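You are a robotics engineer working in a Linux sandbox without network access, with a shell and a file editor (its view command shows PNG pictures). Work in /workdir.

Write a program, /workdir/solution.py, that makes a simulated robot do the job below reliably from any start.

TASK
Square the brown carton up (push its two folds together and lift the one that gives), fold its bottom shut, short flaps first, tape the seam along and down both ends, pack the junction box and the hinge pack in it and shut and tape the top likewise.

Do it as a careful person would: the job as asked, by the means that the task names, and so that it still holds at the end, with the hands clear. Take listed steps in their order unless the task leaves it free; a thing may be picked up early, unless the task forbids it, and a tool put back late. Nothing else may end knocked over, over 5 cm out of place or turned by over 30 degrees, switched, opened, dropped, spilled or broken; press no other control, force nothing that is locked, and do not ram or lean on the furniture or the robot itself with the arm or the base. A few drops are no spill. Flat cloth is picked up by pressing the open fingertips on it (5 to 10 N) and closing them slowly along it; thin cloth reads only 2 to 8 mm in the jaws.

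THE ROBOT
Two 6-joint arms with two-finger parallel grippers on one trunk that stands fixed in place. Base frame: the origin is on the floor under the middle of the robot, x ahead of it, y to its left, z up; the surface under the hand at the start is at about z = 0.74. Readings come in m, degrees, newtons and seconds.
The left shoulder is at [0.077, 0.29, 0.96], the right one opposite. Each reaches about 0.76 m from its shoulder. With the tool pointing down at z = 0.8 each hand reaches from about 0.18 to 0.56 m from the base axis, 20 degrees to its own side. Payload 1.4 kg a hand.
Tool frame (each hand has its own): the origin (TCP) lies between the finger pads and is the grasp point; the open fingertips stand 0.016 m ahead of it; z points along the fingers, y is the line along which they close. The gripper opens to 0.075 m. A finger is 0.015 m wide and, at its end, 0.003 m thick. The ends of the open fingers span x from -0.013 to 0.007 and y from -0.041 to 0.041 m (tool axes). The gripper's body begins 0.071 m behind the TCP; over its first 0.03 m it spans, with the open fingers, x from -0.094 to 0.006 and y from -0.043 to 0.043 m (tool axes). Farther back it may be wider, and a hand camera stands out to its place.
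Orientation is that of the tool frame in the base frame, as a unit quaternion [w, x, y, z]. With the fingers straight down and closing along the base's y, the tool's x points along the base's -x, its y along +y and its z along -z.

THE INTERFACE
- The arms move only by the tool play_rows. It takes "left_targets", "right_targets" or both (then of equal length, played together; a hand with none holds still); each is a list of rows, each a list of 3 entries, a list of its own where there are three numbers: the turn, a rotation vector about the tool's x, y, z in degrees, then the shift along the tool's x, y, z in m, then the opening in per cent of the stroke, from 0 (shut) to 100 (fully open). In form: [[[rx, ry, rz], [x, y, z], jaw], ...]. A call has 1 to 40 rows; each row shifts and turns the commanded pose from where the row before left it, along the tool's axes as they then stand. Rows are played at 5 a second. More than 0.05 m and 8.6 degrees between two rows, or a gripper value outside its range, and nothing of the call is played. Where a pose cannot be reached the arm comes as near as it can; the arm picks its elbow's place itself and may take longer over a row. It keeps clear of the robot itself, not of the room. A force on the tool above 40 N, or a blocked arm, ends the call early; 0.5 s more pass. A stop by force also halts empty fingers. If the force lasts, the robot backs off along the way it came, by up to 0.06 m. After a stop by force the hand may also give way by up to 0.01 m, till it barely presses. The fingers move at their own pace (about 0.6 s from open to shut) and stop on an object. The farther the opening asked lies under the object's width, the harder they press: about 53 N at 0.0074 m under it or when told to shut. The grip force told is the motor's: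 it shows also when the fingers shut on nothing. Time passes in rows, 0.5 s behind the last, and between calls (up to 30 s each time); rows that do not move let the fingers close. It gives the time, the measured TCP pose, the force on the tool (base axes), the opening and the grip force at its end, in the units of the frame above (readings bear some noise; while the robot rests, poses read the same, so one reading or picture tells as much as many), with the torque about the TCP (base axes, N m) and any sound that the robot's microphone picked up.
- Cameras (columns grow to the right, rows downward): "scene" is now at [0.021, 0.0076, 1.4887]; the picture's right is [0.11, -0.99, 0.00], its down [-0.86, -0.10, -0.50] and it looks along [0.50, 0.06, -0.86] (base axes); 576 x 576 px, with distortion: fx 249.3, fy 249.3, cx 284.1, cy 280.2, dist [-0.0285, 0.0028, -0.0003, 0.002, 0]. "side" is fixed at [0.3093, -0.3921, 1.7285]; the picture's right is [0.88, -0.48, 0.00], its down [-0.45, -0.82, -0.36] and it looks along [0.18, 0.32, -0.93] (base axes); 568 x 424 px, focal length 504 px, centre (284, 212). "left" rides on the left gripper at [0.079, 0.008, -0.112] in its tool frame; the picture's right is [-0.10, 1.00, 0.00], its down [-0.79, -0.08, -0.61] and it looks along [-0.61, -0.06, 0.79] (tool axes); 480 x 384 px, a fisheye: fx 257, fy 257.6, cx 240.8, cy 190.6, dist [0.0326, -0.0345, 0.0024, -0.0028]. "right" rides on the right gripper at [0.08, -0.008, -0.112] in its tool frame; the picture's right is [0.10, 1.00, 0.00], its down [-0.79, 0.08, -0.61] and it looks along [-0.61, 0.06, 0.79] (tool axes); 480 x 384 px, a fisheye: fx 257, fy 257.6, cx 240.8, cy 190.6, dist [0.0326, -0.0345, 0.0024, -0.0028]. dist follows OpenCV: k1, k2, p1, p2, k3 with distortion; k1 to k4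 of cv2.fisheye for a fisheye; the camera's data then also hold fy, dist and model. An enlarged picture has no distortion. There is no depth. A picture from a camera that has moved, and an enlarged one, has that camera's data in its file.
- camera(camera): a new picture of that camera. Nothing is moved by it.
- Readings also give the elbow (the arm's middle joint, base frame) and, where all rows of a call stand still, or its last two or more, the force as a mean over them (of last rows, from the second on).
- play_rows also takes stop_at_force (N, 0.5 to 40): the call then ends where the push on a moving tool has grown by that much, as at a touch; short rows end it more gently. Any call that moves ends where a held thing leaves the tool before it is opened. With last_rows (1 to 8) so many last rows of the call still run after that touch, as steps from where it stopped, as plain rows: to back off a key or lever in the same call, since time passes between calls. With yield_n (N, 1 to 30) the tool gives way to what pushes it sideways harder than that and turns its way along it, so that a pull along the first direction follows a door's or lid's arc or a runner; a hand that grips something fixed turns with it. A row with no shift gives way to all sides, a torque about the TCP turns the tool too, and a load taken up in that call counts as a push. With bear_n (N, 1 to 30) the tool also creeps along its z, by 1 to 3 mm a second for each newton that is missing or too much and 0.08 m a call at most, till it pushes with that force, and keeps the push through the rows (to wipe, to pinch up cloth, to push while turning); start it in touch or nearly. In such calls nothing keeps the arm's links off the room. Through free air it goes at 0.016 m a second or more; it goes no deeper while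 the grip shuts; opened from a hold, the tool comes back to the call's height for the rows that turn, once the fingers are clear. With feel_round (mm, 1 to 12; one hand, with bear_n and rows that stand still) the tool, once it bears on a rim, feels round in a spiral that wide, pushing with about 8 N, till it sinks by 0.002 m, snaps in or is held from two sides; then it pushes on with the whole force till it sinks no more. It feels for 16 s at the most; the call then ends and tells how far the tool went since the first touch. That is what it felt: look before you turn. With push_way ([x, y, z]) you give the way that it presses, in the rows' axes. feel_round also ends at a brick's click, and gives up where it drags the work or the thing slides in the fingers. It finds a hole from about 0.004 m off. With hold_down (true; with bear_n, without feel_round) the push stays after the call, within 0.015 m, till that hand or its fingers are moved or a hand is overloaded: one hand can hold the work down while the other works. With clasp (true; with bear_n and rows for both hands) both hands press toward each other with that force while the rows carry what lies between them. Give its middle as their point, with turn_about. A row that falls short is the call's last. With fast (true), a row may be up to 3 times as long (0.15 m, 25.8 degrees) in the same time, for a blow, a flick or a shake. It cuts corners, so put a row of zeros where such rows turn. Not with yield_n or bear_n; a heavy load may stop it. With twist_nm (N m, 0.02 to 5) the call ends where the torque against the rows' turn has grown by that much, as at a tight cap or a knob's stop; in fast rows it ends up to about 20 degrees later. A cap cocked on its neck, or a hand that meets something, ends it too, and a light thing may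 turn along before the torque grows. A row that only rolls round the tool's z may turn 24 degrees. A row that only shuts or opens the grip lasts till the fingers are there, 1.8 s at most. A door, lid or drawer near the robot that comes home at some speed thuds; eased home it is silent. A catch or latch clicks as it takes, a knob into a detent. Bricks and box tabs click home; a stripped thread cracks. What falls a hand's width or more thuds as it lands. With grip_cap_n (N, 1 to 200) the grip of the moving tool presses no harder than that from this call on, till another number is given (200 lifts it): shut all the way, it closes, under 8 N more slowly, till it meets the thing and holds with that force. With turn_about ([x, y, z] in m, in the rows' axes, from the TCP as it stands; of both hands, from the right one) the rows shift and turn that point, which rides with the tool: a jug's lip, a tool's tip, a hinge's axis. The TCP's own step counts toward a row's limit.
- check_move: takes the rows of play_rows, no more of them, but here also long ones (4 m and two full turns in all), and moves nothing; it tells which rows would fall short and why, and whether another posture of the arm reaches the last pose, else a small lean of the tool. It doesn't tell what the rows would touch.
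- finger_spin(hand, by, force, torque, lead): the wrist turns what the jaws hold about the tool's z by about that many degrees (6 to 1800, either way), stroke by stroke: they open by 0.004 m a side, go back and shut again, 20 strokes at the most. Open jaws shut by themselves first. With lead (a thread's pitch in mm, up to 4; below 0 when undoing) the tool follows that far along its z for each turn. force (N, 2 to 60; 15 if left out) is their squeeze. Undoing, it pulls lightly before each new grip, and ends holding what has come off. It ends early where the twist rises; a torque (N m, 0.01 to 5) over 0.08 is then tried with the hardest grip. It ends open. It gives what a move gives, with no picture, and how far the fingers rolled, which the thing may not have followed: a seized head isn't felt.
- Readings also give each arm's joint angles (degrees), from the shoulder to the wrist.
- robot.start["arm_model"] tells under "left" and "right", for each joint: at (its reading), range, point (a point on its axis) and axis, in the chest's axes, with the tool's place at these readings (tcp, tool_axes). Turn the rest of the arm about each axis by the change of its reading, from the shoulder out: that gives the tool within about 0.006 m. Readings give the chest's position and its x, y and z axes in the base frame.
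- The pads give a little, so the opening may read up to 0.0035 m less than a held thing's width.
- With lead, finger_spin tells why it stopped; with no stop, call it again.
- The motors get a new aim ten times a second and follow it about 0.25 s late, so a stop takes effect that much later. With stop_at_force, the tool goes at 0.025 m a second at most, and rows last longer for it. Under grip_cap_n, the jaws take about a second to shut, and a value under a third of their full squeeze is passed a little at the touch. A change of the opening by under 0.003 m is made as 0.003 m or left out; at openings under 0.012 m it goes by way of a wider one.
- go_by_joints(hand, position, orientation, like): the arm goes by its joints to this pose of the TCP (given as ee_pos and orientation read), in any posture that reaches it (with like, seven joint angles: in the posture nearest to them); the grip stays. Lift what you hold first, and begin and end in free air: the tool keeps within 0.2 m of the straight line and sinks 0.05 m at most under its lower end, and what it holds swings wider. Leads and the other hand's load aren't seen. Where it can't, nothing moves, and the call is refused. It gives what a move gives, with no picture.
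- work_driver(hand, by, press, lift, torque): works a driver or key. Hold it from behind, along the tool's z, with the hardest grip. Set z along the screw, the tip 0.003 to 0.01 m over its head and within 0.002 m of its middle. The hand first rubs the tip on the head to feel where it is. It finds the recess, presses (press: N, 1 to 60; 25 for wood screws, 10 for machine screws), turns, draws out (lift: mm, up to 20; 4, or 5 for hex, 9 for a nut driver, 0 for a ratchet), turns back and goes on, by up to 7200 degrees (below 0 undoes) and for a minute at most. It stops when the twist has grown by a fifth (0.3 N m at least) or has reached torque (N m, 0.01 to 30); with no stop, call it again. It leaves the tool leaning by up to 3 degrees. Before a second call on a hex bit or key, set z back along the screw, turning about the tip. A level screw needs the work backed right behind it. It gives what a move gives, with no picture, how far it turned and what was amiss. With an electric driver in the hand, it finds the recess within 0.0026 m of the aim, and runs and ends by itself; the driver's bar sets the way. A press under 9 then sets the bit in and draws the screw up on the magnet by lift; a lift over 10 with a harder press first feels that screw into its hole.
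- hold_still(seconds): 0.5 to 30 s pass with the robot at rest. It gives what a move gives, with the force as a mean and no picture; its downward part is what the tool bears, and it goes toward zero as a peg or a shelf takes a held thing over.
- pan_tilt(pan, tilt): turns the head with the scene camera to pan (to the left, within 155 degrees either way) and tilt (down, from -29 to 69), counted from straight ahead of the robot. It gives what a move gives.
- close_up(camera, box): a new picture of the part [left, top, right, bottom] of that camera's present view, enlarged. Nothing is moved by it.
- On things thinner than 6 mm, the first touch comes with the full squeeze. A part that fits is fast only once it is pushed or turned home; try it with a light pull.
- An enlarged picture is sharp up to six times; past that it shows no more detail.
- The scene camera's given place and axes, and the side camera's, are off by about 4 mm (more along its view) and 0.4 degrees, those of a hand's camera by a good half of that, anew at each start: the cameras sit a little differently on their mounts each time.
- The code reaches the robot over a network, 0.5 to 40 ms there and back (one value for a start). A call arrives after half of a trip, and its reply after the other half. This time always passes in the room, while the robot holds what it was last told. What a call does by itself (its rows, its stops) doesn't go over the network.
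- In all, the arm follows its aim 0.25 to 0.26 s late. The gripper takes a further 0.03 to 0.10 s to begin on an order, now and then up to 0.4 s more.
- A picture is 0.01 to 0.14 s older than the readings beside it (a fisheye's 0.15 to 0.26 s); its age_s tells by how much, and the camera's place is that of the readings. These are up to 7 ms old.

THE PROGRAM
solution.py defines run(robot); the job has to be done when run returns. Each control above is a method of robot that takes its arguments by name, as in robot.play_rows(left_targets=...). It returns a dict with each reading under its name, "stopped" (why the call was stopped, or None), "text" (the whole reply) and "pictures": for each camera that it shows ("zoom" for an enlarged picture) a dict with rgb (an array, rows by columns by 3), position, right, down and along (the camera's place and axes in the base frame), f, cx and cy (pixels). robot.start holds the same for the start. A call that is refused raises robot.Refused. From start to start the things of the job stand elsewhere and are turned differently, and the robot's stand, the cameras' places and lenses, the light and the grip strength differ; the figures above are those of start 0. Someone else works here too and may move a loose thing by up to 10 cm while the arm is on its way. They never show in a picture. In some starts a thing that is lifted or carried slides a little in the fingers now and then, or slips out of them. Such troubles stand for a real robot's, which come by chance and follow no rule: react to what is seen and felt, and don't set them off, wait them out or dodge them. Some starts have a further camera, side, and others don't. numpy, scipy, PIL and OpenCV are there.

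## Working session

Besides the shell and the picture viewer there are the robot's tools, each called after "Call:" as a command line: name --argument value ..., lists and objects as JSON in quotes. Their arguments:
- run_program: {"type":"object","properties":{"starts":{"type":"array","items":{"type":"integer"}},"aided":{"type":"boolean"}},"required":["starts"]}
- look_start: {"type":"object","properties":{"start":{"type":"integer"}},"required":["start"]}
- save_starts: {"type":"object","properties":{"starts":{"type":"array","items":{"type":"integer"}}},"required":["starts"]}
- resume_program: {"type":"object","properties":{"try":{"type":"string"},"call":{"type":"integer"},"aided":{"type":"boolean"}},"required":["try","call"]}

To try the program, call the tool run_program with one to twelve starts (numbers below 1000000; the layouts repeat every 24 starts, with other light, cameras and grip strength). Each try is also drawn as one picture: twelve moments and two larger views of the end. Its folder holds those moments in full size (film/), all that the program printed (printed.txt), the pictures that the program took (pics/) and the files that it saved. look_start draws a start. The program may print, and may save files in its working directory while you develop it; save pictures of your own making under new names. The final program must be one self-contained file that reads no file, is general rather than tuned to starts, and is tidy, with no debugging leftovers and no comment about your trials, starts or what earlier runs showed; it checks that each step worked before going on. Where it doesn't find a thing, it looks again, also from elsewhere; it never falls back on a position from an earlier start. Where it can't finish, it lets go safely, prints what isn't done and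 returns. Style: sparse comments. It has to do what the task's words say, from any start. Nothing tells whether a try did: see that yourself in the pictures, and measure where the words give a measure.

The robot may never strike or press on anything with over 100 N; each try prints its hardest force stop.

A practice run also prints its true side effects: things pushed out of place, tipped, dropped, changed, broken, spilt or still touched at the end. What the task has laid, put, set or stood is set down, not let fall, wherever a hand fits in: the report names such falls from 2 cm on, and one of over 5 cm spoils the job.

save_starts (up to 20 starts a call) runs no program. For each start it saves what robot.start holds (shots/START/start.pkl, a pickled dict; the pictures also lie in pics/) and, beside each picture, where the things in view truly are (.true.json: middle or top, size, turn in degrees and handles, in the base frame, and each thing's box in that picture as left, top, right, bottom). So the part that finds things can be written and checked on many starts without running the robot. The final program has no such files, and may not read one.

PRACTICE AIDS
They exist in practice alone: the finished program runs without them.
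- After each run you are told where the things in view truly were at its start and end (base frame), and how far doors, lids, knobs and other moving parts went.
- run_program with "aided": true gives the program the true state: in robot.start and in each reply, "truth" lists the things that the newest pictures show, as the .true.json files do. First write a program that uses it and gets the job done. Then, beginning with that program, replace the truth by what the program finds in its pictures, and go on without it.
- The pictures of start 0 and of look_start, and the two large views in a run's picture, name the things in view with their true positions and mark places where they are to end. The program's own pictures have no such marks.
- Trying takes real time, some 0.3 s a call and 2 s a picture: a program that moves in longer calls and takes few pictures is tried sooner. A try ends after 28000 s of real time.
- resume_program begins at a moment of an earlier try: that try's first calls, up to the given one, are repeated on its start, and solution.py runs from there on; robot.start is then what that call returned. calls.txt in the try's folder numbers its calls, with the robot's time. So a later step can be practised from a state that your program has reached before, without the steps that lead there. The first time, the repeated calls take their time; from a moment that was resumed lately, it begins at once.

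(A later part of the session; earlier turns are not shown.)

Call:
run_program --starts '[108,109,110,111,112,113,114,115,116,117,118,119]' --aided true

```text
start 108: the program ran to its end; ended at 1079 s after 608 calls; force stops 0; side effects: none; picture: runs/127_start108/film.png
truly, at the start (base frame, m): junction box middle [0.508, 0.024, 0.766], turned -85.0 degrees; brown carton inside top [0.506, -0.158, 0.818], turned -120.0 degrees; hinge pack middle [0.652, 0.101, 0.762], turned 86.0 degrees; brown carton back bottom flap middle [0.4, -0.259, 0.756], turned to 0.0 degrees (shut 90.0, open 0.0); brown carton right bottom flap middle [0.389, -0.287, 0.749], turned to -0.0 degrees (shut 90.0, open 0.0); brown carton back wall middle [0.471, -0.299, 0.756], turned to 178.0 degrees (shut 90.0, open 0.0); brown carton front bottom flap middle [0.47, -0.137, 0.747], turned to 0.0 degrees (shut 90.0, open 0.0); brown carton left bottom flap middle [0.488, -0.113, 0.753], turned to 0.0 degrees (shut 90.0, open 0.0); brown carton back top flap middle [0.542, -0.339, 0.756], turned to 0.0 degrees (shut 90.0, open 0.0); brown carton left wall middle [0.555, -0.151, 0.753], turned to 2.0 degrees (shut 90.0, open 0.0); brown carton front top flap middle [0.611, -0.218, 0.747], turned to 0.0 degrees (shut 90.0, open 0.0); brown carton left top flap middle [0.623, -0.189, 0.753], turned to 0.0 degrees (shut 90.0, open 0.0); red tape gun middle [0.511, -0.5, 0.774], turned 1.0 degrees
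truly, at the end (base frame, m): brown carton middle [0.411, -0.018, 0.792], turned 66.0 degrees; junction box middle [0.429, -0.064, 0.773], turned 65.0 degrees; brown carton inside top [0.477, -0.047, 0.753], turned 66.0 degrees; hinge pack middle [0.502, -0.085, 0.769], turned -112.0 degrees
truly, parts that move: brown carton back bottom flap turns from 90 (shut) to 0 (open) degrees: 0 at the start, -27.6 to 90.4 on the way, 90 at the end; brown carton right bottom flap turns from 90 (shut) to 0 (open) degrees: -0 at the start, -0.1 to 151.8 on the way, 89.7 at the end; brown carton back wall turns from 90 (shut) to 0 (open) degrees: 178 at the start, 45 to 178 on the way, 90.6 at the end; brown carton front bottom flap turns from 90 (shut) to 0 (open) degrees: 0 at the start, -0.1 to 90.3 on the way, 90 at the end; brown carton left bottom flap turns from 90 (shut) to 0 (open) degrees: 0 at the start, 0 to 105.7 on the way, 89.7 at the end; brown carton back top flap turns from 90 (shut) to 0 (open) degrees: 0 at the start, -2.8 to 90.4 on the way, 90.3 at the end; brown carton left wall turns from 90 (shut) to 0 (open) degrees: 2 at the start, 2 to 135 on the way, 89.4 at the end; brown carton front top flap turns from 90 (shut) to 0 (open) degrees: 0 at the start, -2.7 to 90.4 on the way, 90.3 at the end

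start 109: the program ran to its end; ended at 1042 s after 598 calls; force stops 0; side effects: none; picture: runs/127_start109/film.png
truly, at the start (base frame, m): brown carton middle [0.512, -0.172, 0.738], turned -68.0 degrees; junction box middle [0.407, 0.082, 0.757], turned -131.0 degrees; brown carton inside top [0.475, -0.187, 0.81], turned -68.0 degrees; hinge pack middle [0.587, 0.084, 0.753], turned -113.0 degrees; brown carton left bottom flap middle [0.429, -0.173, 0.744], turned to 0.0 degrees (shut 90.0, open 0.0); brown carton front bottom flap middle [0.437, -0.202, 0.738], turned to 0.0 degrees (shut 90.0, open 0.0); brown carton back bottom flap middle [0.489, -0.332, 0.747], turned to 0.0 degrees (shut 90.0, open 0.0); brown carton left wall middle [0.501, -0.144, 0.744], turned to 2.0 degrees (shut 90.0, open 0.0); brown carton back wall middle [0.564, -0.302, 0.747], turned to 178.0 degrees (shut 90.0, open 0.0); brown carton left top flap middle [0.573, -0.115, 0.744], turned to 0.0 degrees (shut 90.0, open 0.0); brown carton front top flap middle [0.588, -0.141, 0.738], turned to 0.0 degrees (shut 90.0, open 0.0); brown carton back top flap middle [0.64, -0.271, 0.747], turned to 0.0 degrees (shut 90.0, open 0.0); red tape gun middle [0.523, -0.526, 0.765], turned -8.0 degrees
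truly, at the end (base frame, m): brown carton middle [0.403, -0.011, 0.783], turned 62.0 degrees; junction box middle [0.416, -0.06, 0.764], turned -119.0 degrees; brown carton inside top [0.466, -0.044, 0.744], turned 62.0 degrees; hinge pack middle [0.484, -0.092, 0.76], turned -115.0 degrees
truly, parts that move: brown carton left bottom flap turns from 90 (shut) to 0 (open) degrees: 0 at the start, 0 to 101.5 on the way, 89.7 at the end; brown carton front bottom flap turns from 90 (shut) to 0 (open) degrees: 0 at the start, 0 to 90.4 on the way, 90 at the end; brown carton back bottom flap turns from 90 (shut) to 0 (open) degrees: 0 at the start, -25.6 to 90.3 on the way, 90 at the end; brown carton left wall turns from 90 (shut) to 0 (open) degrees: 2 at the start, 2 to 135 on the way, 88.3 at the end; brown carton back wall turns from 90 (shut) to 0 (open) degrees: 178 at the start, 45 to 178 on the way, 91.7 at the end; brown carton left top flap turns from 90 (shut) to 0 (open) degrees: 0 at the start, -3.4 to 106 on the way, 90 at the end; brown carton front top flap turns from 90 (shut) to 0 (open) degrees: 0 at the start, -5 to 90.4 on the way, 90.3 at the end; brown carton back top flap turns from 90 (shut) to 0 (open) degrees: 0 at the start, -8.7 to 90.4 on the way, 90.3 at the end

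start 110: the program ran to its end; ended at 1051 s after 606 calls; force stops 0; side effects: none; picture: runs/127_start110/film.png
truly, at the start (base frame, m): brown carton middle [0.482, -0.132, 0.752], turned -112.0 degrees; junction box middle [0.366, 0.198, 0.771], turned -108.0 degrees; brown carton inside top [0.445, -0.116, 0.823], turned -112.0 degrees; hinge pack middle [0.49, 0.199, 0.767], turned 26.0 degrees; brown carton back bottom flap middle [0.353, -0.23, 0.76], turned to 0.0 degrees (shut 90.0, open 0.0); brown carton right bottom flap middle [0.345, -0.259, 0.754], turned to -0.0 degrees (shut 90.0, open 0.0); brown carton back wall middle [0.428, -0.261, 0.76], turned to 178.0 degrees (shut 90.0, open 0.0); brown carton front bottom flap middle [0.407, -0.1, 0.752], turned to 0.0 degrees (shut 90.0, open 0.0); brown carton left bottom flap middle [0.422, -0.074, 0.758], turned to 0.0 degrees (shut 90.0, open 0.0); brown carton left wall middle [0.493, -0.104, 0.758], turned to 2.0 degrees (shut 90.0, open 0.0); brown carton back top flap middle [0.504, -0.292, 0.76], turned to 0.0 degrees (shut 90.0, open 0.0); brown carton front top flap middle [0.557, -0.163, 0.752], turned to 0.0 degrees (shut 90.0, open 0.0); brown carton left top flap middle [0.565, -0.133, 0.758], turned to 0.0 degrees (shut 90.0, open 0.0); red tape gun middle [0.524, -0.459, 0.779], turned 20.0 degrees; leaflet middle [0.719, -0.002, 0.882], turned -80.0 degrees
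truly, at the end (base frame, m): brown carton middle [0.375, -0.028, 0.797], turned 65.0 degrees; junction box middle [0.392, -0.073, 0.778], turned 63.0 degrees; brown carton inside top [0.44, -0.058, 0.758], turned 65.0 degrees; hinge pack middle [0.459, -0.111, 0.774], turned 67.0 degrees
truly, parts that move: brown carton back bottom flap turns from 90 (shut) to 0 (open) degrees: 0 at the start, -39.4 to 90.4 on the way, 90 at the end; brown carton right bottom flap turns from 90 (shut) to 0 (open) degrees: -0 at the start, -0.1 to 152.8 on the way, 89.7 at the end; brown carton back wall turns from 90 (shut) to 0 (open) degrees: 178 at the start, 45 to 178 on the way, 92.7 at the end; brown carton front bottom flap turns from 90 (shut) to 0 (open) degrees: 0 at the start, -0.8 to 90.3 on the way, 90 at the end; brown carton left bottom flap turns from 90 (shut) to 0 (open) degrees: 0 at the start, 0 to 99.8 on the way, 89.7 at the end; brown carton left wall turns from 90 (shut) to 0 (open) degrees: 2 at the start, 2 to 135 on the way, 87.3 at the end; brown carton back top flap turns from 90 (shut) to 0 (open) degrees: 0 at the start, -14.1 to 90.3 on the way, 90.3 at the end; brown carton front top flap turns from 90 (shut) to 0 (open) degrees: 0 at the start, -5.5 to 90.4 on the way, 90.3 at the end

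start 111: the program ran to its end; ended at 1090 s after 612 calls; force stops 0; side effects: none; picture: runs/127_start111/film.png
truly, at the start (base frame, m): brown carton middle [0.457, -0.243, 0.734], turned -87.0 degrees; junction box middle [0.48, 0.024, 0.754], turned 64.0 degrees; brown carton inside top [0.417, -0.245, 0.806], turned -87.0 degrees; hinge pack middle [0.594, 0.037, 0.75], turned 145.0 degrees; brown carton front bottom flap middle [0.376, -0.248, 0.734], turned to 0.0 degrees (shut 90.0, open 0.0); brown carton left bottom flap middle [0.378, -0.217, 0.741], turned to 0.0 degrees (shut 90.0, open 0.0); brown carton back bottom flap middle [0.384, -0.387, 0.743], turned to 0.0 degrees (shut 90.0, open 0.0); brown carton left wall middle [0.455, -0.213, 0.741], turned to 2.0 degrees (shut 90.0, open 0.0); brown carton back wall middle [0.465, -0.382, 0.743], turned to 178.0 degrees (shut 90.0, open 0.0); brown carton left top flap middle [0.532, -0.208, 0.741], turned to 0.0 degrees (shut 90.0, open 0.0); brown carton front top flap middle [0.538, -0.238, 0.734], turned to 0.0 degrees (shut 90.0, open 0.0); brown carton back top flap middle [0.546, -0.378, 0.743], turned to 0.0 degrees (shut 90.0, open 0.0); red tape gun middle [0.436, -0.6, 0.762], turned -13.0 degrees
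truly, at the end (base frame, m): brown carton middle [0.419, -0.011, 0.78], turned 66.0 degrees; junction box middle [0.436, -0.048, 0.76], turned -114.0 degrees; brown carton inside top [0.485, -0.04, 0.74], turned 66.0 degrees; hinge pack middle [0.501, -0.094, 0.757], turned -111.0 degrees; red tape gun middle [0.444, -0.61, 0.762], turned -13.0 degrees
truly, parts that move: brown carton front bottom flap turns from 90 (shut) to 0 (open) degrees: 0 at the start, -1.4 to 90.3 on the way, 90 at the end; brown carton left bottom flap turns from 90 (shut) to 0 (open) degrees: 0 at the start, 0 to 101.4 on the way, 89.7 at the end; brown carton back bottom flap turns from 90 (shut) to 0 (open) degrees: 0 at the start, -39.3 to 90.4 on the way, 90 at the end; brown carton left wall turns from 90 (shut) to 0 (open) degrees: 2 at the start, 2 to 135 on the way, 89 at the end; brown carton back wall turns from 90 (shut) to 0 (open) degrees: 178 at the start, 45 to 178 on the way, 91 at the end; brown carton left top flap turns from 90 (shut) to 0 (open) degrees: 0 at the start, -3.2 to 104.9 on the way, 90 at the end; brown carton front top flap turns from 90 (shut) to 0 (open) degrees: 0 at the start, -6.7 to 90.4 on the way, 90.3 at the end; brown carton back top flap turns from 90 (shut) to 0 (open) degrees: 0 at the start, -4.5 to 90.4 on the way, 90.3 at the end

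start 112: the program ran to its end; ended at 1066 s after 605 calls; force stops 0; side effects: none; picture: runs/127_start112/film.png
truly, at the start (base frame, m): brown carton middle [0.519, -0.291, 0.738], turned -68.0 degrees; junction box middle [0.544, -0.055, 0.757], turned 119.0 degrees; brown carton inside top [0.482, -0.306, 0.81], turned -68.0 degrees; hinge pack middle [0.698, -0.039, 0.753], turned 114.0 degrees; brown carton left bottom flap middle [0.436, -0.292, 0.745], turned to 0.0 degrees (shut 90.0, open 0.0); brown carton front bottom flap middle [0.444, -0.322, 0.738], turned to 0.0 degrees (shut 90.0, open 0.0); brown carton left wall middle [0.508, -0.263, 0.745], turned to 2.0 degrees (shut 90.0, open 0.0); brown carton back bottom flap middle [0.496, -0.451, 0.747], turned to 0.0 degrees (shut 90.0, open 0.0); brown carton left top flap middle [0.58, -0.234, 0.745], turned to 0.0 degrees (shut 90.0, open 0.0); brown carton front top flap middle [0.595, -0.261, 0.738], turned to 0.0 degrees (shut 90.0, open 0.0); brown carton back wall middle [0.571, -0.421, 0.747], turned to 178.0 degrees (shut 90.0, open 0.0); brown carton back top flap middle [0.647, -0.391, 0.747], turned to 0.0 degrees (shut 90.0, open 0.0)
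truly, at the end (base frame, m): brown carton middle [0.423, 0.005, 0.784], turned 71.0 degrees; junction box middle [0.449, -0.024, 0.764], turned -113.0 degrees; brown carton inside top [0.491, -0.019, 0.744], turned 71.0 degrees; hinge pack middle [0.516, -0.046, 0.76], turned -107.0 degrees
truly, parts that move: brown carton left bottom flap turns from 90 (shut) to 0 (open) degrees: 0 at the start, 0 to 97.2 on the way, 89.7 at the end; brown carton front bottom flap turns from 90 (shut) to 0 (open) degrees: 0 at the start, -0.2 to 90.3 on the way, 90 at the end; brown carton left wall turns from 90 (shut) to 0 (open) degrees: 2 at the start, 2 to 135 on the way, 87.3 at the end; brown carton back bottom flap turns from 90 (shut) to 0 (open) degrees: 0 at the start, -40.9 to 90.3 on the way, 90 at the end; brown carton left top flap turns from 90 (shut) to 0 (open) degrees: 0 at the start, -2.1 to 94 on the way, 90 at the end; brown carton front top flap turns from 90 (shut) to 0 (open) degrees: 0 at the start, -5.8 to 90.4 on the way, 90.3 at the end; brown carton back wall turns from 90 (shut) to 0 (open) degrees: 178 at the start, 45 to 178 on the way, 92.7 at the end; brown carton back top flap turns from 90 (shut) to 0 (open) degrees: 0 at the start, -2.3 to 90.3 on the way, 90.3 at the end

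start 113: the program ran to its end; ended at 1244 s after 751 calls; force stops 0; side effects: none; picture: runs/127_start113/film.png
truly, at the start (base frame, m): brown carton middle [0.496, -0.148, 0.742], turned -88.0 degrees; junction box middle [0.432, 0.146, 0.762], turned 65.0 degrees; brown carton inside top [0.456, -0.15, 0.814], turned -88.0 degrees; hinge pack middle [0.571, 0.169, 0.758], turned 31.0 degrees; brown carton back bottom flap middle [0.419, -0.291, 0.751], turned to 0.0 degrees (shut 90.0, open 0.0); red tape gun middle [0.497, -0.504, 0.77], turned 24.0 degrees; brown carton back wall middle [0.5, -0.288, 0.751], turned to 178.0 degrees (shut 90.0, open 0.0); brown carton front bottom flap middle [0.414, -0.151, 0.742], turned to 0.0 degrees (shut 90.0, open 0.0)
truly, at the end (base frame, m): brown carton middle [0.512, 0.015, 0.788], turned -45.0 degrees; junction box middle [0.435, 0.203, 0.762], turned 36.0 degrees; brown carton inside top [0.461, -0.035, 0.748], turned -45.0 degrees; hinge pack middle [0.407, -0.035, 0.765], turned -43.0 degrees; brown carton left top flap middle [0.389, 0.037, 0.865], turned to -1.2 degrees (shut 90.0, open 0.0); brown carton back top flap middle [0.41, -0.087, 0.869], turned to -1.5 degrees (shut 90.0, open 0.0); brown carton front top flap middle [0.512, 0.014, 0.869], turned to 1.2 degrees (shut 90.0, open 0.0); brown carton left wall middle [0.389, 0.037, 0.788], turned to 89.8 degrees (shut 90.0, open 0.0); brown carton right top flap middle [0.533, -0.108, 0.865], turned to 1.1 degrees (shut 90.0, open 0.0); brown carton back wall middle [0.41, -0.086, 0.788], turned to 90.2 degrees (shut 90.0, open 0.0); red tape gun middle [0.512, -0.511, 0.77], turned 25.0 degrees; brown carton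 left bottom flap middle [0.415, 0.011, 0.746], turned to 89.9 degrees (shut 90.0, open 0.0); brown carton right wall middle [0.533, -0.108, 0.788], turned to 89.8 degrees (shut 90.0, open 0.0); brown carton front bottom flap middle [0.487, -0.01, 0.742], turned to 90.2 degrees (shut 90.0, open 0.0); brown carton back bottom flap middle [0.436, -0.061, 0.742], turned to 90.2 degrees (shut 90.0, open 0.0); brown carton right bottom flap middle [0.508, -0.083, 0.746], turned to 89.9 degrees (shut 90.0, open 0.0)
truly, parts that move: brown carton back bottom flap turns from 90 (shut) to 0 (open) degrees: 0 at the start, -51.4 to 90.4 on the way, 90.2 at the end; brown carton back wall turns from 90 (shut) to 0 (open) degrees: 178 at the start, 45 to 178 on the way, 90.2 at the end; brown carton front bottom flap turns from 90 (shut) to 0 (open) degrees: 0 at the start, 0 to 90.3 on the way, 90.2 at the end; brown carton back top flap turns from 90 (shut) to 0 (open) degrees: 0 at the start, -4.5 to 2.2 on the way, -1.5 at the end; brown carton left bottom flap turns from 90 (shut) to 0 (open) degrees: 0 at the start, 0 to 106.7 on the way, 89.9 at the end; brown carton left wall turns from 90 (shut) to 0 (open) degrees: 2 at the start, 2 to 135 on the way, 89.8 at the end; brown carton front top flap turns from 90 (shut) to 0 (open) degrees: 0 at the start, -0.8 to 5 on the way, 1.2 at the end; brown carton left top flap turns from 90 (shut) to 0 (open) degrees: 0 at the start, -4.3 to 0 on the way, -1.2 at the end

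start 114: the program ran to its end; ended at 336 s after 189 calls; force stops 0; side effects: none; picture: runs/127_start114/film.png
truly, at the start (base frame, m): brown carton middle [0.348, -0.097, 0.74], turned -71.0 degrees; junction box middle [0.33, 0.09, 0.759], turned 3.0 degrees; brown carton inside top [0.311, -0.11, 0.812], turned -71.0 degrees; hinge pack middle [0.479, 0.093, 0.755], turned 113.0 degrees; brown carton front bottom flap middle [0.271, -0.124, 0.74], turned to 0.0 degrees (shut 90.0, open 0.0); brown carton left bottom flap middle [0.265, -0.094, 0.746], turned to 0.0 degrees (shut 90.0, open 0.0); brown carton back bottom flap middle [0.316, -0.256, 0.749], turned to 0.0 degrees (shut 90.0, open 0.0); brown carton left wall middle [0.338, -0.069, 0.746], turned to 2.0 degrees (shut 90.0, open 0.0); brown carton back wall middle [0.393, -0.23, 0.749], turned to 178.0 degrees (shut 90.0, open 0.0); brown carton left top flap middle [0.412, -0.044, 0.746], turned to 0.0 degrees (shut 90.0, open 0.0); brown carton front top flap middle [0.425, -0.071, 0.74], turned to 0.0 degrees (shut 90.0, open 0.0); brown carton back top flap middle [0.47, -0.203, 0.749], turned to 0.0 degrees (shut 90.0, open 0.0); red tape gun middle [0.315, -0.486, 0.767], turned 1.0 degrees; leaflet middle [0.656, -0.202, 0.871], turned -95.0 degrees
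truly, at the end (base frame, m): brown carton middle [0.456, -0.008, 0.74], turned -99.0 degrees; junction box middle [0.513, 0.312, 0.759], turned 2.0 degrees; brown carton inside top [0.417, -0.003, 0.812], turned -99.0 degrees; hinge pack middle [0.568, 0.144, 0.755], turned 164.0 degrees; brown carton left bottom flap middle [0.393, 0.092, 0.811], turned to 0.2 degrees (shut 90.0, open 0.0); brown carton back bottom flap middle [0.376, -0.021, 0.899], turned to -28.6 degrees (shut 90.0, open 0.0); brown carton left wall middle [0.469, 0.08, 0.811], turned to 80.0 degrees (shut 90.0, open 0.0); brown carton back wall middle [0.452, -0.032, 0.882], turned to 100.0 degrees (shut 90.0, open 0.0); brown carton right bottom flap middle [0.362, -0.109, 0.811], turned to 0.4 degrees (shut 90.0, open 0.0); brown carton right wall middle [0.439, -0.121, 0.811], turned to 80.0 degrees (shut 90.0, open 0.0); red tape gun middle [0.315, -0.486, 0.767], turned 1.0 degrees; brown carton left top flap middle [0.546, 0.069, 0.811], turned to -0.8 degrees (shut 90.0, open 0.0); brown carton right top flap middle [0.516, -0.132, 0.811], turned to 1.1 degrees (shut 90.0, open 0.0); brown carton back top flap middle [0.533, -0.044, 0.882], turned to -0.6 degrees (shut 90.0, open 0.0); brown carton front bottom flap middle [0.375, 0.004, 0.741], turned to 0.7 degrees (shut 90.0, open 0.0); leaflet middle [0.669, -0.202, 0.871], turned -97.0 degrees
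truly, parts that move: brown carton front bottom flap turns from 90 (shut) to 0 (open) degrees: 0 at the start, 0 to 0.7 on the way, 0.7 at the end; brown carton left bottom flap turns from 90 (shut) to 0 (open) degrees: 0 at the start, 0 to 0.7 on the way, 0.2 at the end; brown carton back bottom flap turns from 90 (shut) to 0 (open) degrees: 0 at the start, -55.8 to 0 on the way, -28.6 at the end; brown carton left wall turns from 90 (shut) to 0 (open) degrees: 2 at the start, 2 to 135 on the way, 80 at the end; brown carton back wall turns from 90 (shut) to 0 (open) degrees: 178 at the start, 45 to 178 on the way, 100 at the end; brown carton left top flap turns from 90 (shut) to 0 (open) degrees: 0 at the start, -2.6 to 0 on the way, -0.8 at the end; brown carton front top flap turns from 90 (shut) to 0 (open) degrees: 0 at the start, -0.4 to 3.2 on the way, 0 at the end; brown carton back top flap turns from 90 (shut) to 0 (open) degrees: 0 at the start, -2.7 to 0.6 on the way, -0.6 at the end

start 115: the program ran to its end; ended at 1092 s after 622 calls; force stops 0; side effects: none; picture: runs/127_start115/film.png
truly, at the start (base frame, m): brown carton middle [0.398, -0.022, 0.745], turned -95.0 degrees; junction box middle [0.356, 0.209, 0.765], turned -91.0 degrees; brown carton inside top [0.359, -0.019, 0.817], turned -95.0 degrees; hinge pack middle [0.478, 0.175, 0.761], turned 53.0 degrees; brown carton left bottom flap middle [0.323, 0.014, 0.752], turned to 0.0 degrees (shut 90.0, open 0.0); brown carton left wall middle [0.401, 0.008, 0.752], turned to 2.0 degrees (shut 90.0, open 0.0); red tape gun middle [0.489, -0.459, 0.773], turned 30.0 degrees; brown carton front bottom flap middle [0.317, -0.016, 0.745], turned to 0.0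 degrees (shut 90.0, open 0.0); brown carton left top flap middle [0.478, 0.002, 0.752], turned to 0.0 degrees (shut 90.0, open 0.0); brown carton right bottom flap middle [0.308, -0.186, 0.748], turned to -0.0 degrees (shut 90.0, open 0.0); brown carton right wall middle [0.385, -0.192, 0.748], turned to 2.0 degrees (shut 90.0, open 0.0); brown carton back bottom flap middle [0.306, -0.155, 0.754], turned to 0.0 degrees (shut 90.0, open 0.0); brown carton front top flap middle [0.479, -0.029, 0.745], turned to 0.0 degrees (shut 90.0, open 0.0); brown carton back wall middle [0.387, -0.162, 0.754], turned to 178.0 degrees (shut 90.0, open 0.0); brown carton back top flap middle [0.468, -0.168, 0.754], turned to 0.0 degrees (shut 90.0, open 0.0)
truly, at the end (base frame, m): brown carton middle [0.397, 0.0, 0.791], turned 75.0 degrees; junction box middle [0.419, -0.044, 0.772], turned 76.0 degrees; brown carton inside top [0.466, -0.019, 0.751], turned 75.0 degrees; hinge pack middle [0.491, -0.071, 0.768], turned 77.0 degrees; red tape gun middle [0.503, -0.466, 0.773], turned 29.0 degrees
truly, parts that move: brown carton left bottom flap turns from 90 (shut) to 0 (open) degrees: 0 at the start, 0 to 99.6 on the way, 89.7 at the end; brown carton left wall turns from 90 (shut) to 0 (open) degrees: 2 at the start, 2 to 135 on the way, 89.1 at the end; brown carton front bottom flap turns from 90 (shut) to 0 (open) degrees: 0 at the start, 0 to 90.4 on the way, 90 at the end; brown carton left top flap turns from 90 (shut) to 0 (open) degrees: 0 at the start, -3.9 to 99.3 on the way, 90 at the end; brown carton right bottom flap turns from 90 (shut) to 0 (open) degrees: -0 at the start, -0.1 to 152.7 on the way, 89.7 at the end; brown carton right wall turns from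 90 (shut) to 0 (open) degrees: 2 at the start, 2 to 135 on the way, 89.1 at the end; brown carton back bottom flap turns from 90 (shut) to 0 (open) degrees: 0 at the start, -41.7 to 90.4 on the way, 90 at the end; brown carton front top flap turns from 90 (shut) to 0 (open) degrees: 0 at the start, -3.3 to 90.4 on the way, 90.3 at the end

start 116: the program ran to its end; ended at 1128 s after 623 calls; force stops 0; side effects: none; picture: runs/127_start116/film.png
truly, at the start (base frame, m): brown carton middle [0.548, -0.132, 0.736], turned -121.0 degrees; junction box middle [0.504, 0.087, 0.755], turned 63.0 degrees; brown carton inside top [0.514, -0.112, 0.807], turned -121.0 degrees; hinge pack middle [0.679, 0.094, 0.751], turned -127.0 degrees; brown carton back bottom flap middle [0.407, -0.211, 0.744], turned to 0.0 degrees (shut 90.0, open 0.0); brown carton right bottom flap middle [0.395, -0.239, 0.738], turned to -0.0 degrees (shut 90.0, open 0.0); brown carton front bottom flap middle [0.478, -0.091, 0.736], turned to 0.0 degrees (shut 90.0, open 0.0); brown carton back wall middle [0.477, -0.252, 0.744], turned to 178.0 degrees (shut 90.0, open 0.0); brown carton left bottom flap middle [0.496, -0.067, 0.742], turned to 0.0 degrees (shut 90.0, open 0.0); brown carton left wall middle [0.563, -0.106, 0.742], turned to 2.0 degrees (shut 90.0, open 0.0); brown carton back top flap middle [0.547, -0.294, 0.744], turned to 0.0 degrees (shut 90.0, open 0.0); brown carton front top flap middle [0.618, -0.173, 0.736], turned to 0.0 degrees (shut 90.0, open 0.0); brown carton left top flap middle [0.63, -0.145, 0.742], turned to 0.0 degrees (shut 90.0, open 0.0); red tape gun middle [0.451, -0.544, 0.763], turned -14.0 degrees
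truly, at the end (base frame, m): brown carton middle [0.39, -0.014, 0.781], turned 72.0 degrees; junction box middle [0.412, -0.056, 0.762], turned -108.0 degrees; brown carton inside top [0.458, -0.035, 0.742], turned 72.0 degrees; hinge pack middle [0.484, -0.081, 0.758], turned -104.0 degrees; red tape gun middle [0.458, -0.557, 0.763], turned -14.0 degrees
truly, parts that move: brown carton back bottom flap turns from 90 (shut) to 0 (open) degrees: 0 at the start, -39.2 to 90.4 on the way, 90 at the end; brown carton right bottom flap turns from 90 (shut) to 0 (open) degrees: -0 at the start, -0 to 151.8 on the way, 89.7 at the end; brown carton front bottom flap turns from 90 (shut) to 0 (open) degrees: 0 at the start, 0 to 90.3 on the way, 90 at the end; brown carton back wall turns from 90 (shut) to 0 (open) degrees: 178 at the start, 45 to 178 on the way, 92 at the end; brown carton left bottom flap turns from 90 (shut) to 0 (open) degrees: 0 at the start, 0 to 100.3 on the way, 89.7 at the end; brown carton left wall turns from 90 (shut) to 0 (open) degrees: 2 at the start, 2 to 135 on the way, 88 at the end; brown carton back top flap turns from 90 (shut) to 0 (open) degrees: 0 at the start, -8.7 to 90.3 on the way, 90.3 at the end; brown carton front top flap turns from 90 (shut) to 0 (open) degrees: 0 at the start, -3.3 to 90.4 on the way, 90.3 at the end

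start 117: the program ran to its end; ended at 1044 s after 606 calls; force stops 0; side effects: none; picture: runs/127_start117/film.png
truly, at the start (base frame, m): brown carton middle [0.468, -0.126, 0.738], turned -122.0 degrees; junction box middle [0.389, 0.088, 0.758], turned 1.0 degrees; brown carton inside top [0.434, -0.105, 0.81], turned -122.0 degrees; hinge pack middle [0.529, 0.103, 0.754], turned 95.0 degrees; brown carton right wall middle [0.377, -0.27, 0.741], turned to 2.0 degrees (shut 90.0, open 0.0); brown carton right bottom flap middle [0.312, -0.229, 0.741], turned to -0.0 degrees (shut 90.0, open 0.0); red tape gun middle [0.495, -0.563, 0.766], turned -24.0 degrees; brown carton back wall middle [0.393, -0.244, 0.747], turned to 178.0 degrees (shut 90.0, open 0.0); brown carton back top flap middle [0.462, -0.287, 0.747], turned to 0.0 degrees (shut 90.0, open 0.0); brown carton back bottom flap middle [0.324, -0.201, 0.747], turned to 0.0 degrees (shut 90.0, open 0.0)
truly, at the end (base frame, m): brown carton middle [0.38, -0.004, 0.784], turned 66.0 degrees; junction box middle [0.401, -0.04, 0.764], turned 64.0 degrees; brown carton inside top [0.446, -0.033, 0.744], turned 66.0 degrees; hinge pack middle [0.471, -0.077, 0.761], turned -112.0 degrees
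truly, parts that move: brown carton right wall turns from 90 (shut) to 0 (open) degrees: 2 at the start, 2 to 135 on the way, 87.2 at the end; brown carton right bottom flap turns from 90 (shut) to 0 (open) degrees: -0 at the start, -0.1 to 152.9 on the way, 89.7 at the end; brown carton back wall turns from 90 (shut) to 0 (open) degrees: 178 at the start, 45 to 178 on the way, 92.8 at the end; brown carton back top flap turns from 90 (shut) to 0 (open) degrees: 0 at the start, -3.5 to 90.3 on the way, 90.3 at the end; brown carton back bottom flap turns from 90 (shut) to 0 (open) degrees: 0 at the start, -38.3 to 90.4 on the way, 90 at the end; brown carton front top flap turns from 90 (shut) to 0 (open) degrees: 0 at the start, -1.8 to 90.4 on the way, 90.3 at the end; brown carton left top flap turns from 90 (shut) to 0 (open) degrees: 0 at the start, -1.7 to 107.8 on the way, 90 at the end; brown carton left bottom flap turns from 90 (shut) to 0 (open) degrees: 0 at the start, 0 to 101 on the way, 89.7 at the end

start 118: the program ran to its end; ended at 1206 s after 692 calls; force stops 0; side effects: none; picture: runs/127_start118/film.png
truly, at the start (base frame, m): brown carton middle [0.423, -0.138, 0.745], turned -38.0 degrees; junction box middle [0.473, 0.183, 0.765], turned 28.0 degrees; brown carton inside top [0.399, -0.169, 0.817], turned -38.0 degrees; hinge pack middle [0.608, 0.173, 0.761], turned -123.0 degrees; brown carton left bottom flap middle [0.352, -0.181, 0.752], turned to 0.0 degrees (shut 90.0, open 0.0); brown carton front bottom flap middle [0.373, -0.202, 0.745], turned to 0.0 degrees (shut 90.0, open 0.0); brown carton left wall middle [0.399, -0.119, 0.752], turned to 2.0 degrees (shut 90.0, open 0.0); brown carton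 left top flap middle [0.447, -0.058, 0.752], turned to 0.0 degrees (shut 90.0, open 0.0); brown carton back bottom flap middle [0.484, -0.288, 0.754], turned to 0.0 degrees (shut 90.0, open 0.0); brown carton front top flap middle [0.473, -0.074, 0.745], turned to 0.0 degrees (shut 90.0, open 0.0); brown carton back wall middle [0.533, -0.224, 0.754], turned to 178.0 degrees (shut 90.0, open 0.0); brown carton back top flap middle [0.583, -0.159, 0.754], turned to 0.0 degrees (shut 90.0, open 0.0); brown carton right top flap middle [0.605, -0.181, 0.748], turned to -0.0 degrees (shut 90.0, open 0.0); red tape gun middle [0.412, -0.466, 0.773], turned 1.0 degrees
truly, at the end (base frame, m): brown carton middle [0.41, -0.012, 0.791], turned 66.0 degrees; junction box middle [0.426, -0.061, 0.772], turned 66.0 degrees; brown carton inside top [0.476, -0.041, 0.751], turned 66.0 degrees; hinge pack middle [0.491, -0.098, 0.768], turned 68.0 degrees; red tape gun middle [0.43, -0.478, 0.773], turned 0.0 degrees
truly, parts that move: brown carton left bottom flap turns from 90 (shut) to 0 (open) degrees: 0 at the start, 0 to 108.3 on the way, 89.7 at the end; brown carton front bottom flap turns from 90 (shut) to 0 (open) degrees: 0 at the start, -0.8 to 90.4 on the way, 90 at the end; brown carton left wall turns from 90 (shut) to 0 (open) degrees: 2 at the start, 2 to 135 on the way, 89.5 at the end; brown carton left top flap turns from 90 (shut) to 0 (open) degrees: 0 at the start, -3.8 to 104.2 on the way, 90 at the end; brown carton back bottom flap turns from 90 (shut) to 0 (open) degrees: 0 at the start, -36.2 to 90.4 on the way, 90 at the end; brown carton front top flap turns from 90 (shut) to 0 (open) degrees: 0 at the start, -4.6 to 90.4 on the way, 90.3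 at the end; brown carton back wall turns from 90 (shut) to 0 (open) degrees: 178 at the start, 45 to 178 on the way, 90.5 at the end; brown carton back top flap turns from 90 (shut) to 0 (open) degrees: 0 at the start, -12 to 90.4 on the way, 90.3 at the end

start 119: the program ran to its end; ended at 1305 s after 662 calls; force stops 0; side effects: none; picture: runs/127_start119/film.png
truly, at the start (base frame, m): brown carton middle [0.444, -0.166, 0.751], turned -75.0 degrees; junction box middle [0.509, 0.003, 0.77], turned -160.0 degrees; brown carton inside top [0.405, -0.176, 0.823], turned -75.0 degrees; hinge pack middle [0.618, -0.035, 0.766], turned -118.0 degrees; brown carton front bottom flap middle [0.365, -0.187, 0.751], turned to 0.0 degrees (shut 90.0, open 0.0); brown carton left bottom flap middle [0.361, -0.157, 0.757], turned to 0.0 degrees (shut 90.0, open 0.0); brown carton back bottom flap middle [0.401, -0.322, 0.76], turned to 0.0 degrees (shut 90.0, open 0.0); brown carton left wall middle [0.436, -0.137, 0.757], turned to 2.0 degrees (shut 90.0, open 0.0); brown carton back wall middle [0.479, -0.301, 0.76], turned to 178.0 degrees (shut 90.0, open 0.0); brown carton left top flap middle [0.511, -0.117, 0.757], turned to 0.0 degrees (shut 90.0, open 0.0); brown carton front top flap middle [0.522, -0.145, 0.751], turned to 0.0 degrees (shut 90.0, open 0.0); brown carton back top flap middle [0.558, -0.281, 0.76], turned to 0.0 degrees (shut 90.0, open 0.0)
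truly, at the end (base frame, m): brown carton middle [0.577, -0.042, 0.866], turned 83.0 degrees; junction box middle [0.604, 0.191, 0.77], turned 168.0 degrees; brown carton inside top [0.506, -0.033, 0.905], turned 83.0 degrees; hinge pack middle [0.471, 0.279, 0.766], turned 177.0 degrees; red tape gun middle [0.438, -0.247, 0.836], turned -123.0 degrees; brown carton right bottom flap middle [0.513, 0.036, 0.907], turned to 90.4 degrees (shut 90.0, open 0.0); brown carton right wall middle [0.518, 0.071, 0.866], turned to 87.2 degrees (shut 90.0, open 0.0); brown carton left wall middle [0.494, -0.131, 0.866], turned to 87.2 degrees (shut 90.0, open 0.0); brown carton back bottom flap middle [0.471, -0.023, 0.911], turned to 90.3 degrees (shut 90.0, open 0.0); brown carton left bottom flap middle [0.5, -0.096, 0.908], turned to 90.0 degrees (shut 90.0, open 0.0); brown carton back wall middle [0.436, -0.019, 0.866], turned to 92.8 degrees (shut 90.0, open 0.0); brown carton right top flap middle [0.519, 0.07, 0.788], turned to 1.0 degrees (shut 90.0, open 0.0); brown carton front bottom flap middle [0.542, -0.038, 0.911], turned to 90.3 degrees (shut 90.0, open 0.0); brown carton left top flap middle [0.494, -0.131, 0.788], turned to -0.2 degrees (shut 90.0, open 0.0); brown carton back top flap middle [0.436, -0.019, 0.784], turned to 0.5 degrees (shut 90.0, open 0.0); brown carton front top flap middle [0.577, -0.042, 0.784], turned to 0.9 degrees (shut 90.0, open 0.0)
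truly, parts that move: brown carton front bottom flap turns from 90 (shut) to 0 (open) degrees: 0 at the start, 0 to 90.3 on the way, 90.3 at the end; brown carton left bottom flap turns from 90 (shut) to 0 (open) degrees: 0 at the start, 0 to 104.8 on the way, 90 at the end; brown carton back bottom flap turns from 90 (shut) to 0 (open) degrees: 0 at the start, -25.5 to 90.4 on the way, 90.3 at the end; brown carton left wall turns from 90 (shut) to 0 (open) degrees: 2 at the start, 2 to 135 on the way, 87.2 at the end; brown carton back wall turns from 90 (shut) to 0 (open) degrees: 178 at the start, 45 to 178 on the way, 92.8 at the end; brown carton left top flap turns from 90 (shut) to 0 (open) degrees: 0 at the start, -3.3 to 0 on the way, -0.2 at the end; brown carton front top flap turns from 90 (shut) to 0 (open) degrees: 0 at the start, -0.7 to 4.4 on the way, 0.9 at the end; brown carton back top flap turns from 90 (shut) to 0 (open) degrees: 0 at the start, -3.4 to 2.3 on the way, 0.5 at the end
```

```bash
cd /workdir && echo 113; sed -n '/DONE turn the/,$p' runs/127_start113/out.txt | cut -c1-200 | head -70; echo 114; tail -32 runs/127_start114/out.txt | cut -c1-200; head -3 runs/127_start114/out.txt | cut -c1-300
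```

```text
113
DONE turn the carton over 611 1032
[613] see [ 0.459 -0.033] -44 err [-4 2 3] [0 0 1] a 90/90 f [0 0 0 0]/[1 1 1 0]
grasp 0.28 1 (0, 12, 0)
618 taken L-95,-45,-242 F-2,0,1 o49
622 down L-42,-10,42 F3,0,7 o49
contents 0.0073
[629] see [ 0.457 -0.033] -45 err [-4 2 3] [0 0 1] a 90/90 f [0 0 0 0]/[ 1 1 -2 -1]
signs True 0.79 True
630 hinge pack -38,-22,38 -43.0 0 
[632] see [ 0.458 -0.033] -45 err [-3 2 3] [0 0 0] a 90/90 f [0 0 0 0]/[ 1 1 -2 -1]
!! again junction box 1.127200961112976
<junction box 1.15> grasp 0.47 1 (0, 12, 0)
!! recover the thing has been moved
contents 0.0067
[648] see [ 0.458 -0.033] -45 err [-3 2 3] [0 0 1] a 90/90 f [0 0 0 0]/[ 1 1 -2 -1]
signs False 1.19 False
[651] see [ 0.458 -0.033] -45 err [-3 2 3] [0 0 0] a 90/90 f [0 0 0 0]/[ 1 1 -2 -1]
!! again junction box 1.147114634513855
<junction box 1.13> grasp 0.47 1 (0, 12, 0)
!! recover the thing has been moved
contents 0.0069
[667] see [ 0.457 -0.033] -45 err [-4 2 3] [0 0 1] a 90/90 f [0 0 0 0]/[ 1 1 -2 -1]
signs False 1.19 False
[670] see [ 0.458 -0.033] -45 err [-3 2 3] [0 0 1] a 90/90 f [0 0 0 0]/[ 1 1 -2 -1]
!! again junction box 1.1351699829101562
<junction box 1.14> grasp 0.47 1 (0, 12, 0)
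!! recover the thing has been moved
contents 0.007
[686] see [ 0.458 -0.033] -45 err [-3 2 3] [0 0 0] a 90/90 f [0 0 0 0]/[ 1 1 -2 -1]
signs False 1.2 False
[689] see [ 0.457 -0.033] -45 err [-4 2 3] [0 0 1] a 90/90 f [0 0 0 0]/[ 1 1 -2 -1]
!! again junction box 1.1368911266326904
<junction box 1.15> grasp 0.47 1 (0, 12, 0)
!! recover the thing has been moved
contents 0.007
[705] see [ 0.458 -0.033] -45 err [-3 2 3] [0 0 0] a 90/90 f [0 0 0 0]/[ 1 1 -2 -1]
signs False 1.24 False
[708] see [ 0.458 -0.033] -45 err [-3 2 3] [0 0 0] a 90/90 f [0 0 0 0]/[ 1 1 -2 -1]
!! again junction box 1.1447612047195435
<junction box 1.14> grasp 0.47 1 (0, 12, 0)
!! recover the thing has been moved
contents 0.007
[724] see [ 0.457 -0.033] -45 err [-4 2 3] [0 0 1] a 90/90 f [0 0 0 0]/[ 1 1 -2 -1]
signs False 1.3 False
[727] see [ 0.457 -0.033] -45 err [-4 2 3] [0 0 1] a 90/90 f [0 0 0 0]/[ 1 1 -2 -1]
!! again junction box 1.1407477855682373
<junction box 1.13> grasp 0.47 1 (0, 12, 0)
!! recover the thing has been moved
contents 0.0072
[743] see [ 0.458 -0.033] -45 err [-3 2 3] [0 0 0] a 90/90 f [0 0 0 0]/[ 1 1 -2 -1]
signs False 1.28 False
HALT the junction box does not go into the carton
[750] see [ 0.457 -0.033] -45 err [-4 2 3] [0 0 0] a 90/90 f [0 0 0 0]/[ 1 1 -2 -1]
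114
[135] see [ 0.41 -0.11] -93 err [ 9 2 -4] [0 0 0] a 18/18 f [0 0 0 0]/[ 1 0 -1 -1]
137 ready L-169,-3,-75 F-2,2,2 o0 R133,-2,-42 F3,-2,-1 o50
139 top K408,7,812 ypr-93,0,0 a135 L-131,-3,-57 F0,-1,-2 o0 R55,-2,16 F0,-3,10 o51
140 free K405,-40,812 ypr-93,0,0 a92
[142] see [ 0.41 -0.038] -93 err [ 6 2 -4] [0 0 0] a 91/91 f [0 0 0 0]/[ 1 1 -1 -1]
DONE square the carton 142 247
stand 0.75 right (0.025, -30, 1) -16.0
144 in K448,-36,812 ypr-89,0,0 a91 f0,0,-24,0,1,1,-1,-1 R18,-123,75 F-2,-2,0 o51
145 raised K494,-37,854 ypr-89,0,-26 a89 R25,-110,74 F-3,-1,0 o51
146 pinch K482,-37,845 ypr-89,0,-20 a89 f0,0,-27,0,2,1,-1,-1 R25,-94,95 F-3,-1,-1 o0
!! recover the flap is not in the hand
[152] see [ 0.448 -0.03 ] 87 err [ 6 3 -4] [0 0 0] a 93/92 f [ 0 0 -15 0]/[ 1 0 -27 0]
stand 0.78 right (0, -45, 1) -16.0
154 in K468,-31,817 ypr-95,0,-4 a86 R7,-112,62 F-3,-1,1 o50
155 raised K510,-34,862 ypr-95,0,-31 a86 f1,0,-31,0,1,1,-1,-1 R-1,-92,70 F-4,-1,0 o50
156 pinch K502,-33,854 ypr-95,0,-27 a86 R0,-82,84 F-3,-1,0 o0
!! recover the flap is not in the hand
[162] see [ 0.429 -0.029] 87 err [ 6 -1 -4] [0 0 1] a 93/95 f [ 0 0 -15 0]/[ 1 0 -29 0]
stand 0.75 right (0.025, -30, 1) -16.0
164 in K471,-21,812 ypr-93,0,0 a81 f1,0,-24,0,0,1,-1,-1 R36,-126,78 F-4,-1,1 o49
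165 raised K514,-23,855 ypr-93,0,-26 a81 R40,-108,71 F-3,-1,-1 o49
166 pinch K504,-22,846 ypr-93,0,-21 a81 f1,0,-26,0,2,1,-1,-1 R40,-94,91 F-3,-1,-1 o0
!! recover the flap is not in the hand
[172] see [ 0.458 -0.021] 83 err [ 6 -1 -4] [0 0 0] a 96/100 f [ 0 0 -15 0]/[ 1 0 -27 0]
stand 0.78 right (0, -45, 1) -16.0
174 in K481,-19,816 ypr-96,0,-3 a80 R10,-113,63 F-3,-1,1 o50
175 raised K523,-23,861 ypr-96,0,-30 a80 R11,-95,68 F-5,-2,-2 o50
176 pinch K515,-23,852 ypr-96,0,-25 a80 f1,0,-30,0,2,1,-1,-1 R11,-83,86 F-4,-1,-1 o0
!! recover the flap is not in the hand
[182] see [ 0.46 -0.022] 82 err [ 5 -2 -4] [0 0 0] a 96/100 f [ 0 0 -15 0]/[ 1 0 -29 0]
HALT the carton does not stand up
[188] see [ 0.46 -0.022] 82 err [ 6 -1 -4] [0 0 0] a 97/100 f [ 0 0 -15 0]/[ 1 0 -29 0]
calib [299, 164, 239, 120, 242, 131, 358, 96, 259, 67, 138, 50, 144, 31, 77, 48, 276, 132, 148, 40] [1 1] z 0.7345 [array([ 0.6,  0.2, -0.9,  0.3,  0.5, -2. ]), array([-0.4,  0.1, -0.9, -2.1, -2.4,  0.2])]
spot [ 0.39   -0.02    0.7345] [ 0.425  -0.03    0.7345]
DONE find the things 42 52
```

```bash
cd /workdir && sed -n '/DONE square the/,$p' runs/127_start119/out.txt | grep -v -E "fold|flaps|rolled|pinch|free|held|nip|roll |deep" | cut -c1-520 | head -90; head -3 runs/127_start119/out.txt | cut -c1-300
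```

```text
DONE square the carton 122 233
stand 0.61 right (0.025, -45, 1) -16.0
124 in R20,-85,75 F-2,0,0 o49
125 raised K540,-78,863 ypr-88,0,-24 a90 R20,-77,91 F-5,0,-1 o49
127 over K421,-29,905 ypr-106,-1,-66 a89 f1,0,-11,0,1,1,-1,0 R19,-85,75 F-4,-2,-5 o3
128 down K419,-30,884 ypr-107,0,-69 a92 f1,0,-8,0,2,1,-1,0 R16,-85,73 F3,2,2 o3
129 loose K423,-33,883 ypr-107,0,-71 a91 R13,-91,66 F1,0,1 o23
130 stood K469,-49,869 ypr-107,0,-93 a90 R9,-77,88 F-5,-1,-1 o34
[133] see [ 0.473 -0.05 ] -102 err [ 0 4 -4] [0 0 0] a 92/92 f [0 0 0 0]/[-9 0 1 0]
[134] see [ 0.473 -0.05 ] -102 err [ 0 5 -4] [0 0 0] a 92/92 f [0 0 0 0]/[-9 0 1 0]
137 touch L-85,-95,-21 F-5,3,-2 o49 R78,-98,-18 F-4,-2,-1 o40
149 released f1,55,-9,60,1,1,1,0 L-43,-140,-19 F-4,3,-2 o38 R34,-136,-17 F-2,0,-2 o40
[150] see [ 0.473 -0.048] -102 err [-1 5 -4] [0 0 1] a 93/93 f [-6 55 0 55]/[-9 55 1 60]
hold [ 0.2 -0.7 -0.6] [-0.9 -0.4  0.2]
[160] see [ 0.468 -0.047] -103 err [-1 4 -4] [0 0 2] a 92/91 f [ -9 90 0 102]/[-9 91 1 99]
[168] see [ 0.468 -0.047] -103 err [-2 5 -4] [0 0 1] a 92/92 f [ 32 90 0 102]/[ 33 90 1 101]
176 out f40,90,33,88,0,1,1,0 L-97,-108,-13 F0,0,-2 o0 R67,-79,-41 F-3,2,3 o3
[178] see [ 0.472 -0.043] -102 err [-1 5 -4] [0 0 1] a 94/93 f [33 90 63 90]/[33 90 61 89]
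179 over L-69,-124,6 F5,-1,2 o75
180 astride f62,90,39,89,1,1,1,0 L-68,-86,4 F6,-1,0 o75
181 back f45,90,39,88,1,1,0,0 L-69,-89,2 F3,0,2 o75 R66,-76,-38 F3,-1,1 o3
184 on f60,90,60,89,-1,1,2,0 L-71,-68,-3 F-1,2,11 o58
185 on f90,90,90,90,1,1,1,0 L-74,-37,-12 F-1,0,19 o41
[186] see [ 0.471 -0.044] -102 err [-1 6 -4] [0 0 1] a 92/93 f [90 90 90 90]/[90 90 90 90]
taped 0.02
astray [ 3. -5.]
gun 19.0
192 handle R666,118,-61 F-1,1,1 o22
swung 0.92
198 lifted K 472 -50 -103 roller 610 -115 -199 hat 97 90 56 F 0 1 -6 
skew -5
199 beside K 472 -50 -103 roller 174 -121 0 hat 75 35 92 F 1 -4 -4 
200 over K 472 -50 -103 roller -6 39 5 hat 75 36 93 F 2 -2 -2 
(3 14 4 | 5 -14 4)<11,-1>(4 13 4 | 4 -6 4)*rip <-1,2>(-15 13 2 | 2 -6 1)<-0,3>(-19 13 1 | -2 -5 -2)<-0,1>(-8 13 4 | -5 -4 2)*rip <0,-0>(7 12 2 | -4 -4 3)<0,-1>(22 12 1 | -2 -4 2)*rip <-0,-0>(37 13 -2 | -1 -5 0)*rip <-1,-0>(51 13 -4 | 0 -5 -2)*rip <0,-1>(66 12 -4 | 1 -5 -3)*rip <-1,-0>(81 13 -5 | 2 -6 -4)(95 13 -5 | 2 -6 -4)(98 12 -4 | 5 -2 1)(127 11 -4 | 3 -5 1)(126 -20 -1 | -2 2 5)(119 -19 -4 | -3 3 2)(118 -21 -6 | 0 1 -1)(118 -22 -5 | 0 0 0)(117 -23 -4 | -1 -1 1)*rip (117 -23 -2 | -1 -2 2)(116 -20 0 | -3 -4 4)*ri
243 nose K 472 -50 -103 roller 615 -137 -198 hat 98 91 56 F 0 1 -2 
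245 laid K 472 -50 -103 roller 617 -139 -186 hat 20 11 1 F -2 3 2 
248 off
[250] see [ 0.471 -0.046] -102 err [-1 5 -4] [0 0 1] a 93/93 f [90 90 90 90]/[90 90 90 90]
taped 1.0
251 ready L-130,-16,-47 F-2,2,2 o0 R122,-16,42 F-4,1,0 o0
252 turned -42 K479,-39,866 ypr-40,0,-90 a87 L-134,-12,-47 F2,-2,-2 o0 R130,-14,23 F-5,1,0 o0
[253] see [ 0.477 -0.033] -39 err [-2 6 -4] [0 0 1] a 93/93 f [90 90 90 90]/[90 90 90 90]
254 ready L-64,-12,98 F1,1,2 o0 R46,-12,-96 F0,-1,1 o0
255 turned 48 K482,-29,866 ypr50,0,-90 a87 L-59,-14,105 F2,-1,-1 o0 R44,-14,-103 F-6,-1,0 o0
[256] see [ 0.48 -0.024] -129 err [-2 5 -4] [0 0 1] a 92/93 f [90 90 90 90]/[90 90 90 90]
257 ready L128,-20,46 F5,1,-1 o0 R-128,-12,-31 F0,-1,1 o0
258 turned -102 K506,-32,866 ypr83,0,-90 a87 L138,-14,54 F-4,0,0 o0 R-127,-17,-3 F2,0,-3 o0
[259] see [ 0.504 -0.027] -96 err [-1 5 -4] [0 0 1] a 93/93 f [90 90 90 90]/[90 90 90 90]
[260] see [ 0.504 -0.027] -96 err [-1 5 -4] [0 0 1] a 93/93 f [90 90 90 90]/[90 90 90 90]
taped 1.0
261 over L67,-126,6 F4,0,1 o75
262 astride L67,-80,5 F0,0,1 o75
263 on L73,-44,13 F1,0,7 o57
264 on L73,-35,11 F0,0,18 o41
[265] see [ 0.505 -0.025] -96 err [ 0 7 -4] [0 0 1] a 92/93 f [90 90 90 90]/[90 90 90 90]
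taped 1.0
astray [ 4. -6.]
gun 20.0
271 handle R-689,118,149 F0,1,2 o22
swung 0.93
277 lifted K 506 -32 -97 roller 661 -115 -113 hat 93 88 55 F 0 0 -6 
skew -5
278 beside K 506 -32 -97 roller 130 -151 -4 hat 76 37 90 F 1 -2 -2 
!! recover stopped in row 14 (right hand)
<carton 0.91> [287] see [ 0.505 -0.024] -96 err [-1 6 -4] [0 0 1] a 92/93 f [90 90 90 90]/[90 90 90 90]
!! again tape gun 0.0
!! moved tape gun
restore [ 0.5831 -0.2412] 34.0 -1.0
shift 2.19 0.67 6 [ 0.37 -0.48] 34.0
297 handle R-179,117,-127 F-1,-1,2 o0
!! recover the handle is not in the hand
restore [ 0.5793 -0.2376] 34.0 1.0
shift 1.45 -0.08 6 [ 0.2771 -0.6816] 10.0
307 handle R-175,111,-123 F-1,-1,2 o0
!! recover the handle is not in the hand
restore [ 0.5776 -0.2336] 33.0 1.0
shift 1.45 -0.08 6 [ 0.2771 -0.6816] 10.0
317 handle R-170,112,-120 F-1,-1,2 o0
!! recover the handle is not in the hand
restore [ 0.5799 -0.2319] 31.0 1.0
shift 1.45 -0.08 6 [ 0.2771 -0.6816] 10.0
327 handle R-172,112,-124 F0,0,2 o0
!! recover the handle is not in the hand
restore [ 0.5803 -0.233 ] 28.0 1.0
shift 1.45 -0.07 6 [ 0.2771 -0.6816] 10.0
337 handle R-174,113,-124 F-1,0,1 o0
!! recover the handle is not in the hand
restore [ 0.5882 -0.2383] 26.0 -1.0
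shift 2.19 0.66 6 [ 0.37 -0.56] 26.0
347 handle R-178,118,-133 F0,0,2 o0
calib [261, 187, 254, 144, 105, 226, 216, 128, 268, 99, 177, 87, 126, 41, 57, 22, 170, 178, 84, 53] [1 1] z 0.745 [array([ 0.4, -0.5, -0.5,  3.1, -0.8,  1.2]), array([ 0.1, -0.1, -0.9,  1.2, -0.4, -2.1])]
spot [ 0.475 -0.04   0.745] [ 0.475 -0.04   0.745]
DONE find the things 42 51
```

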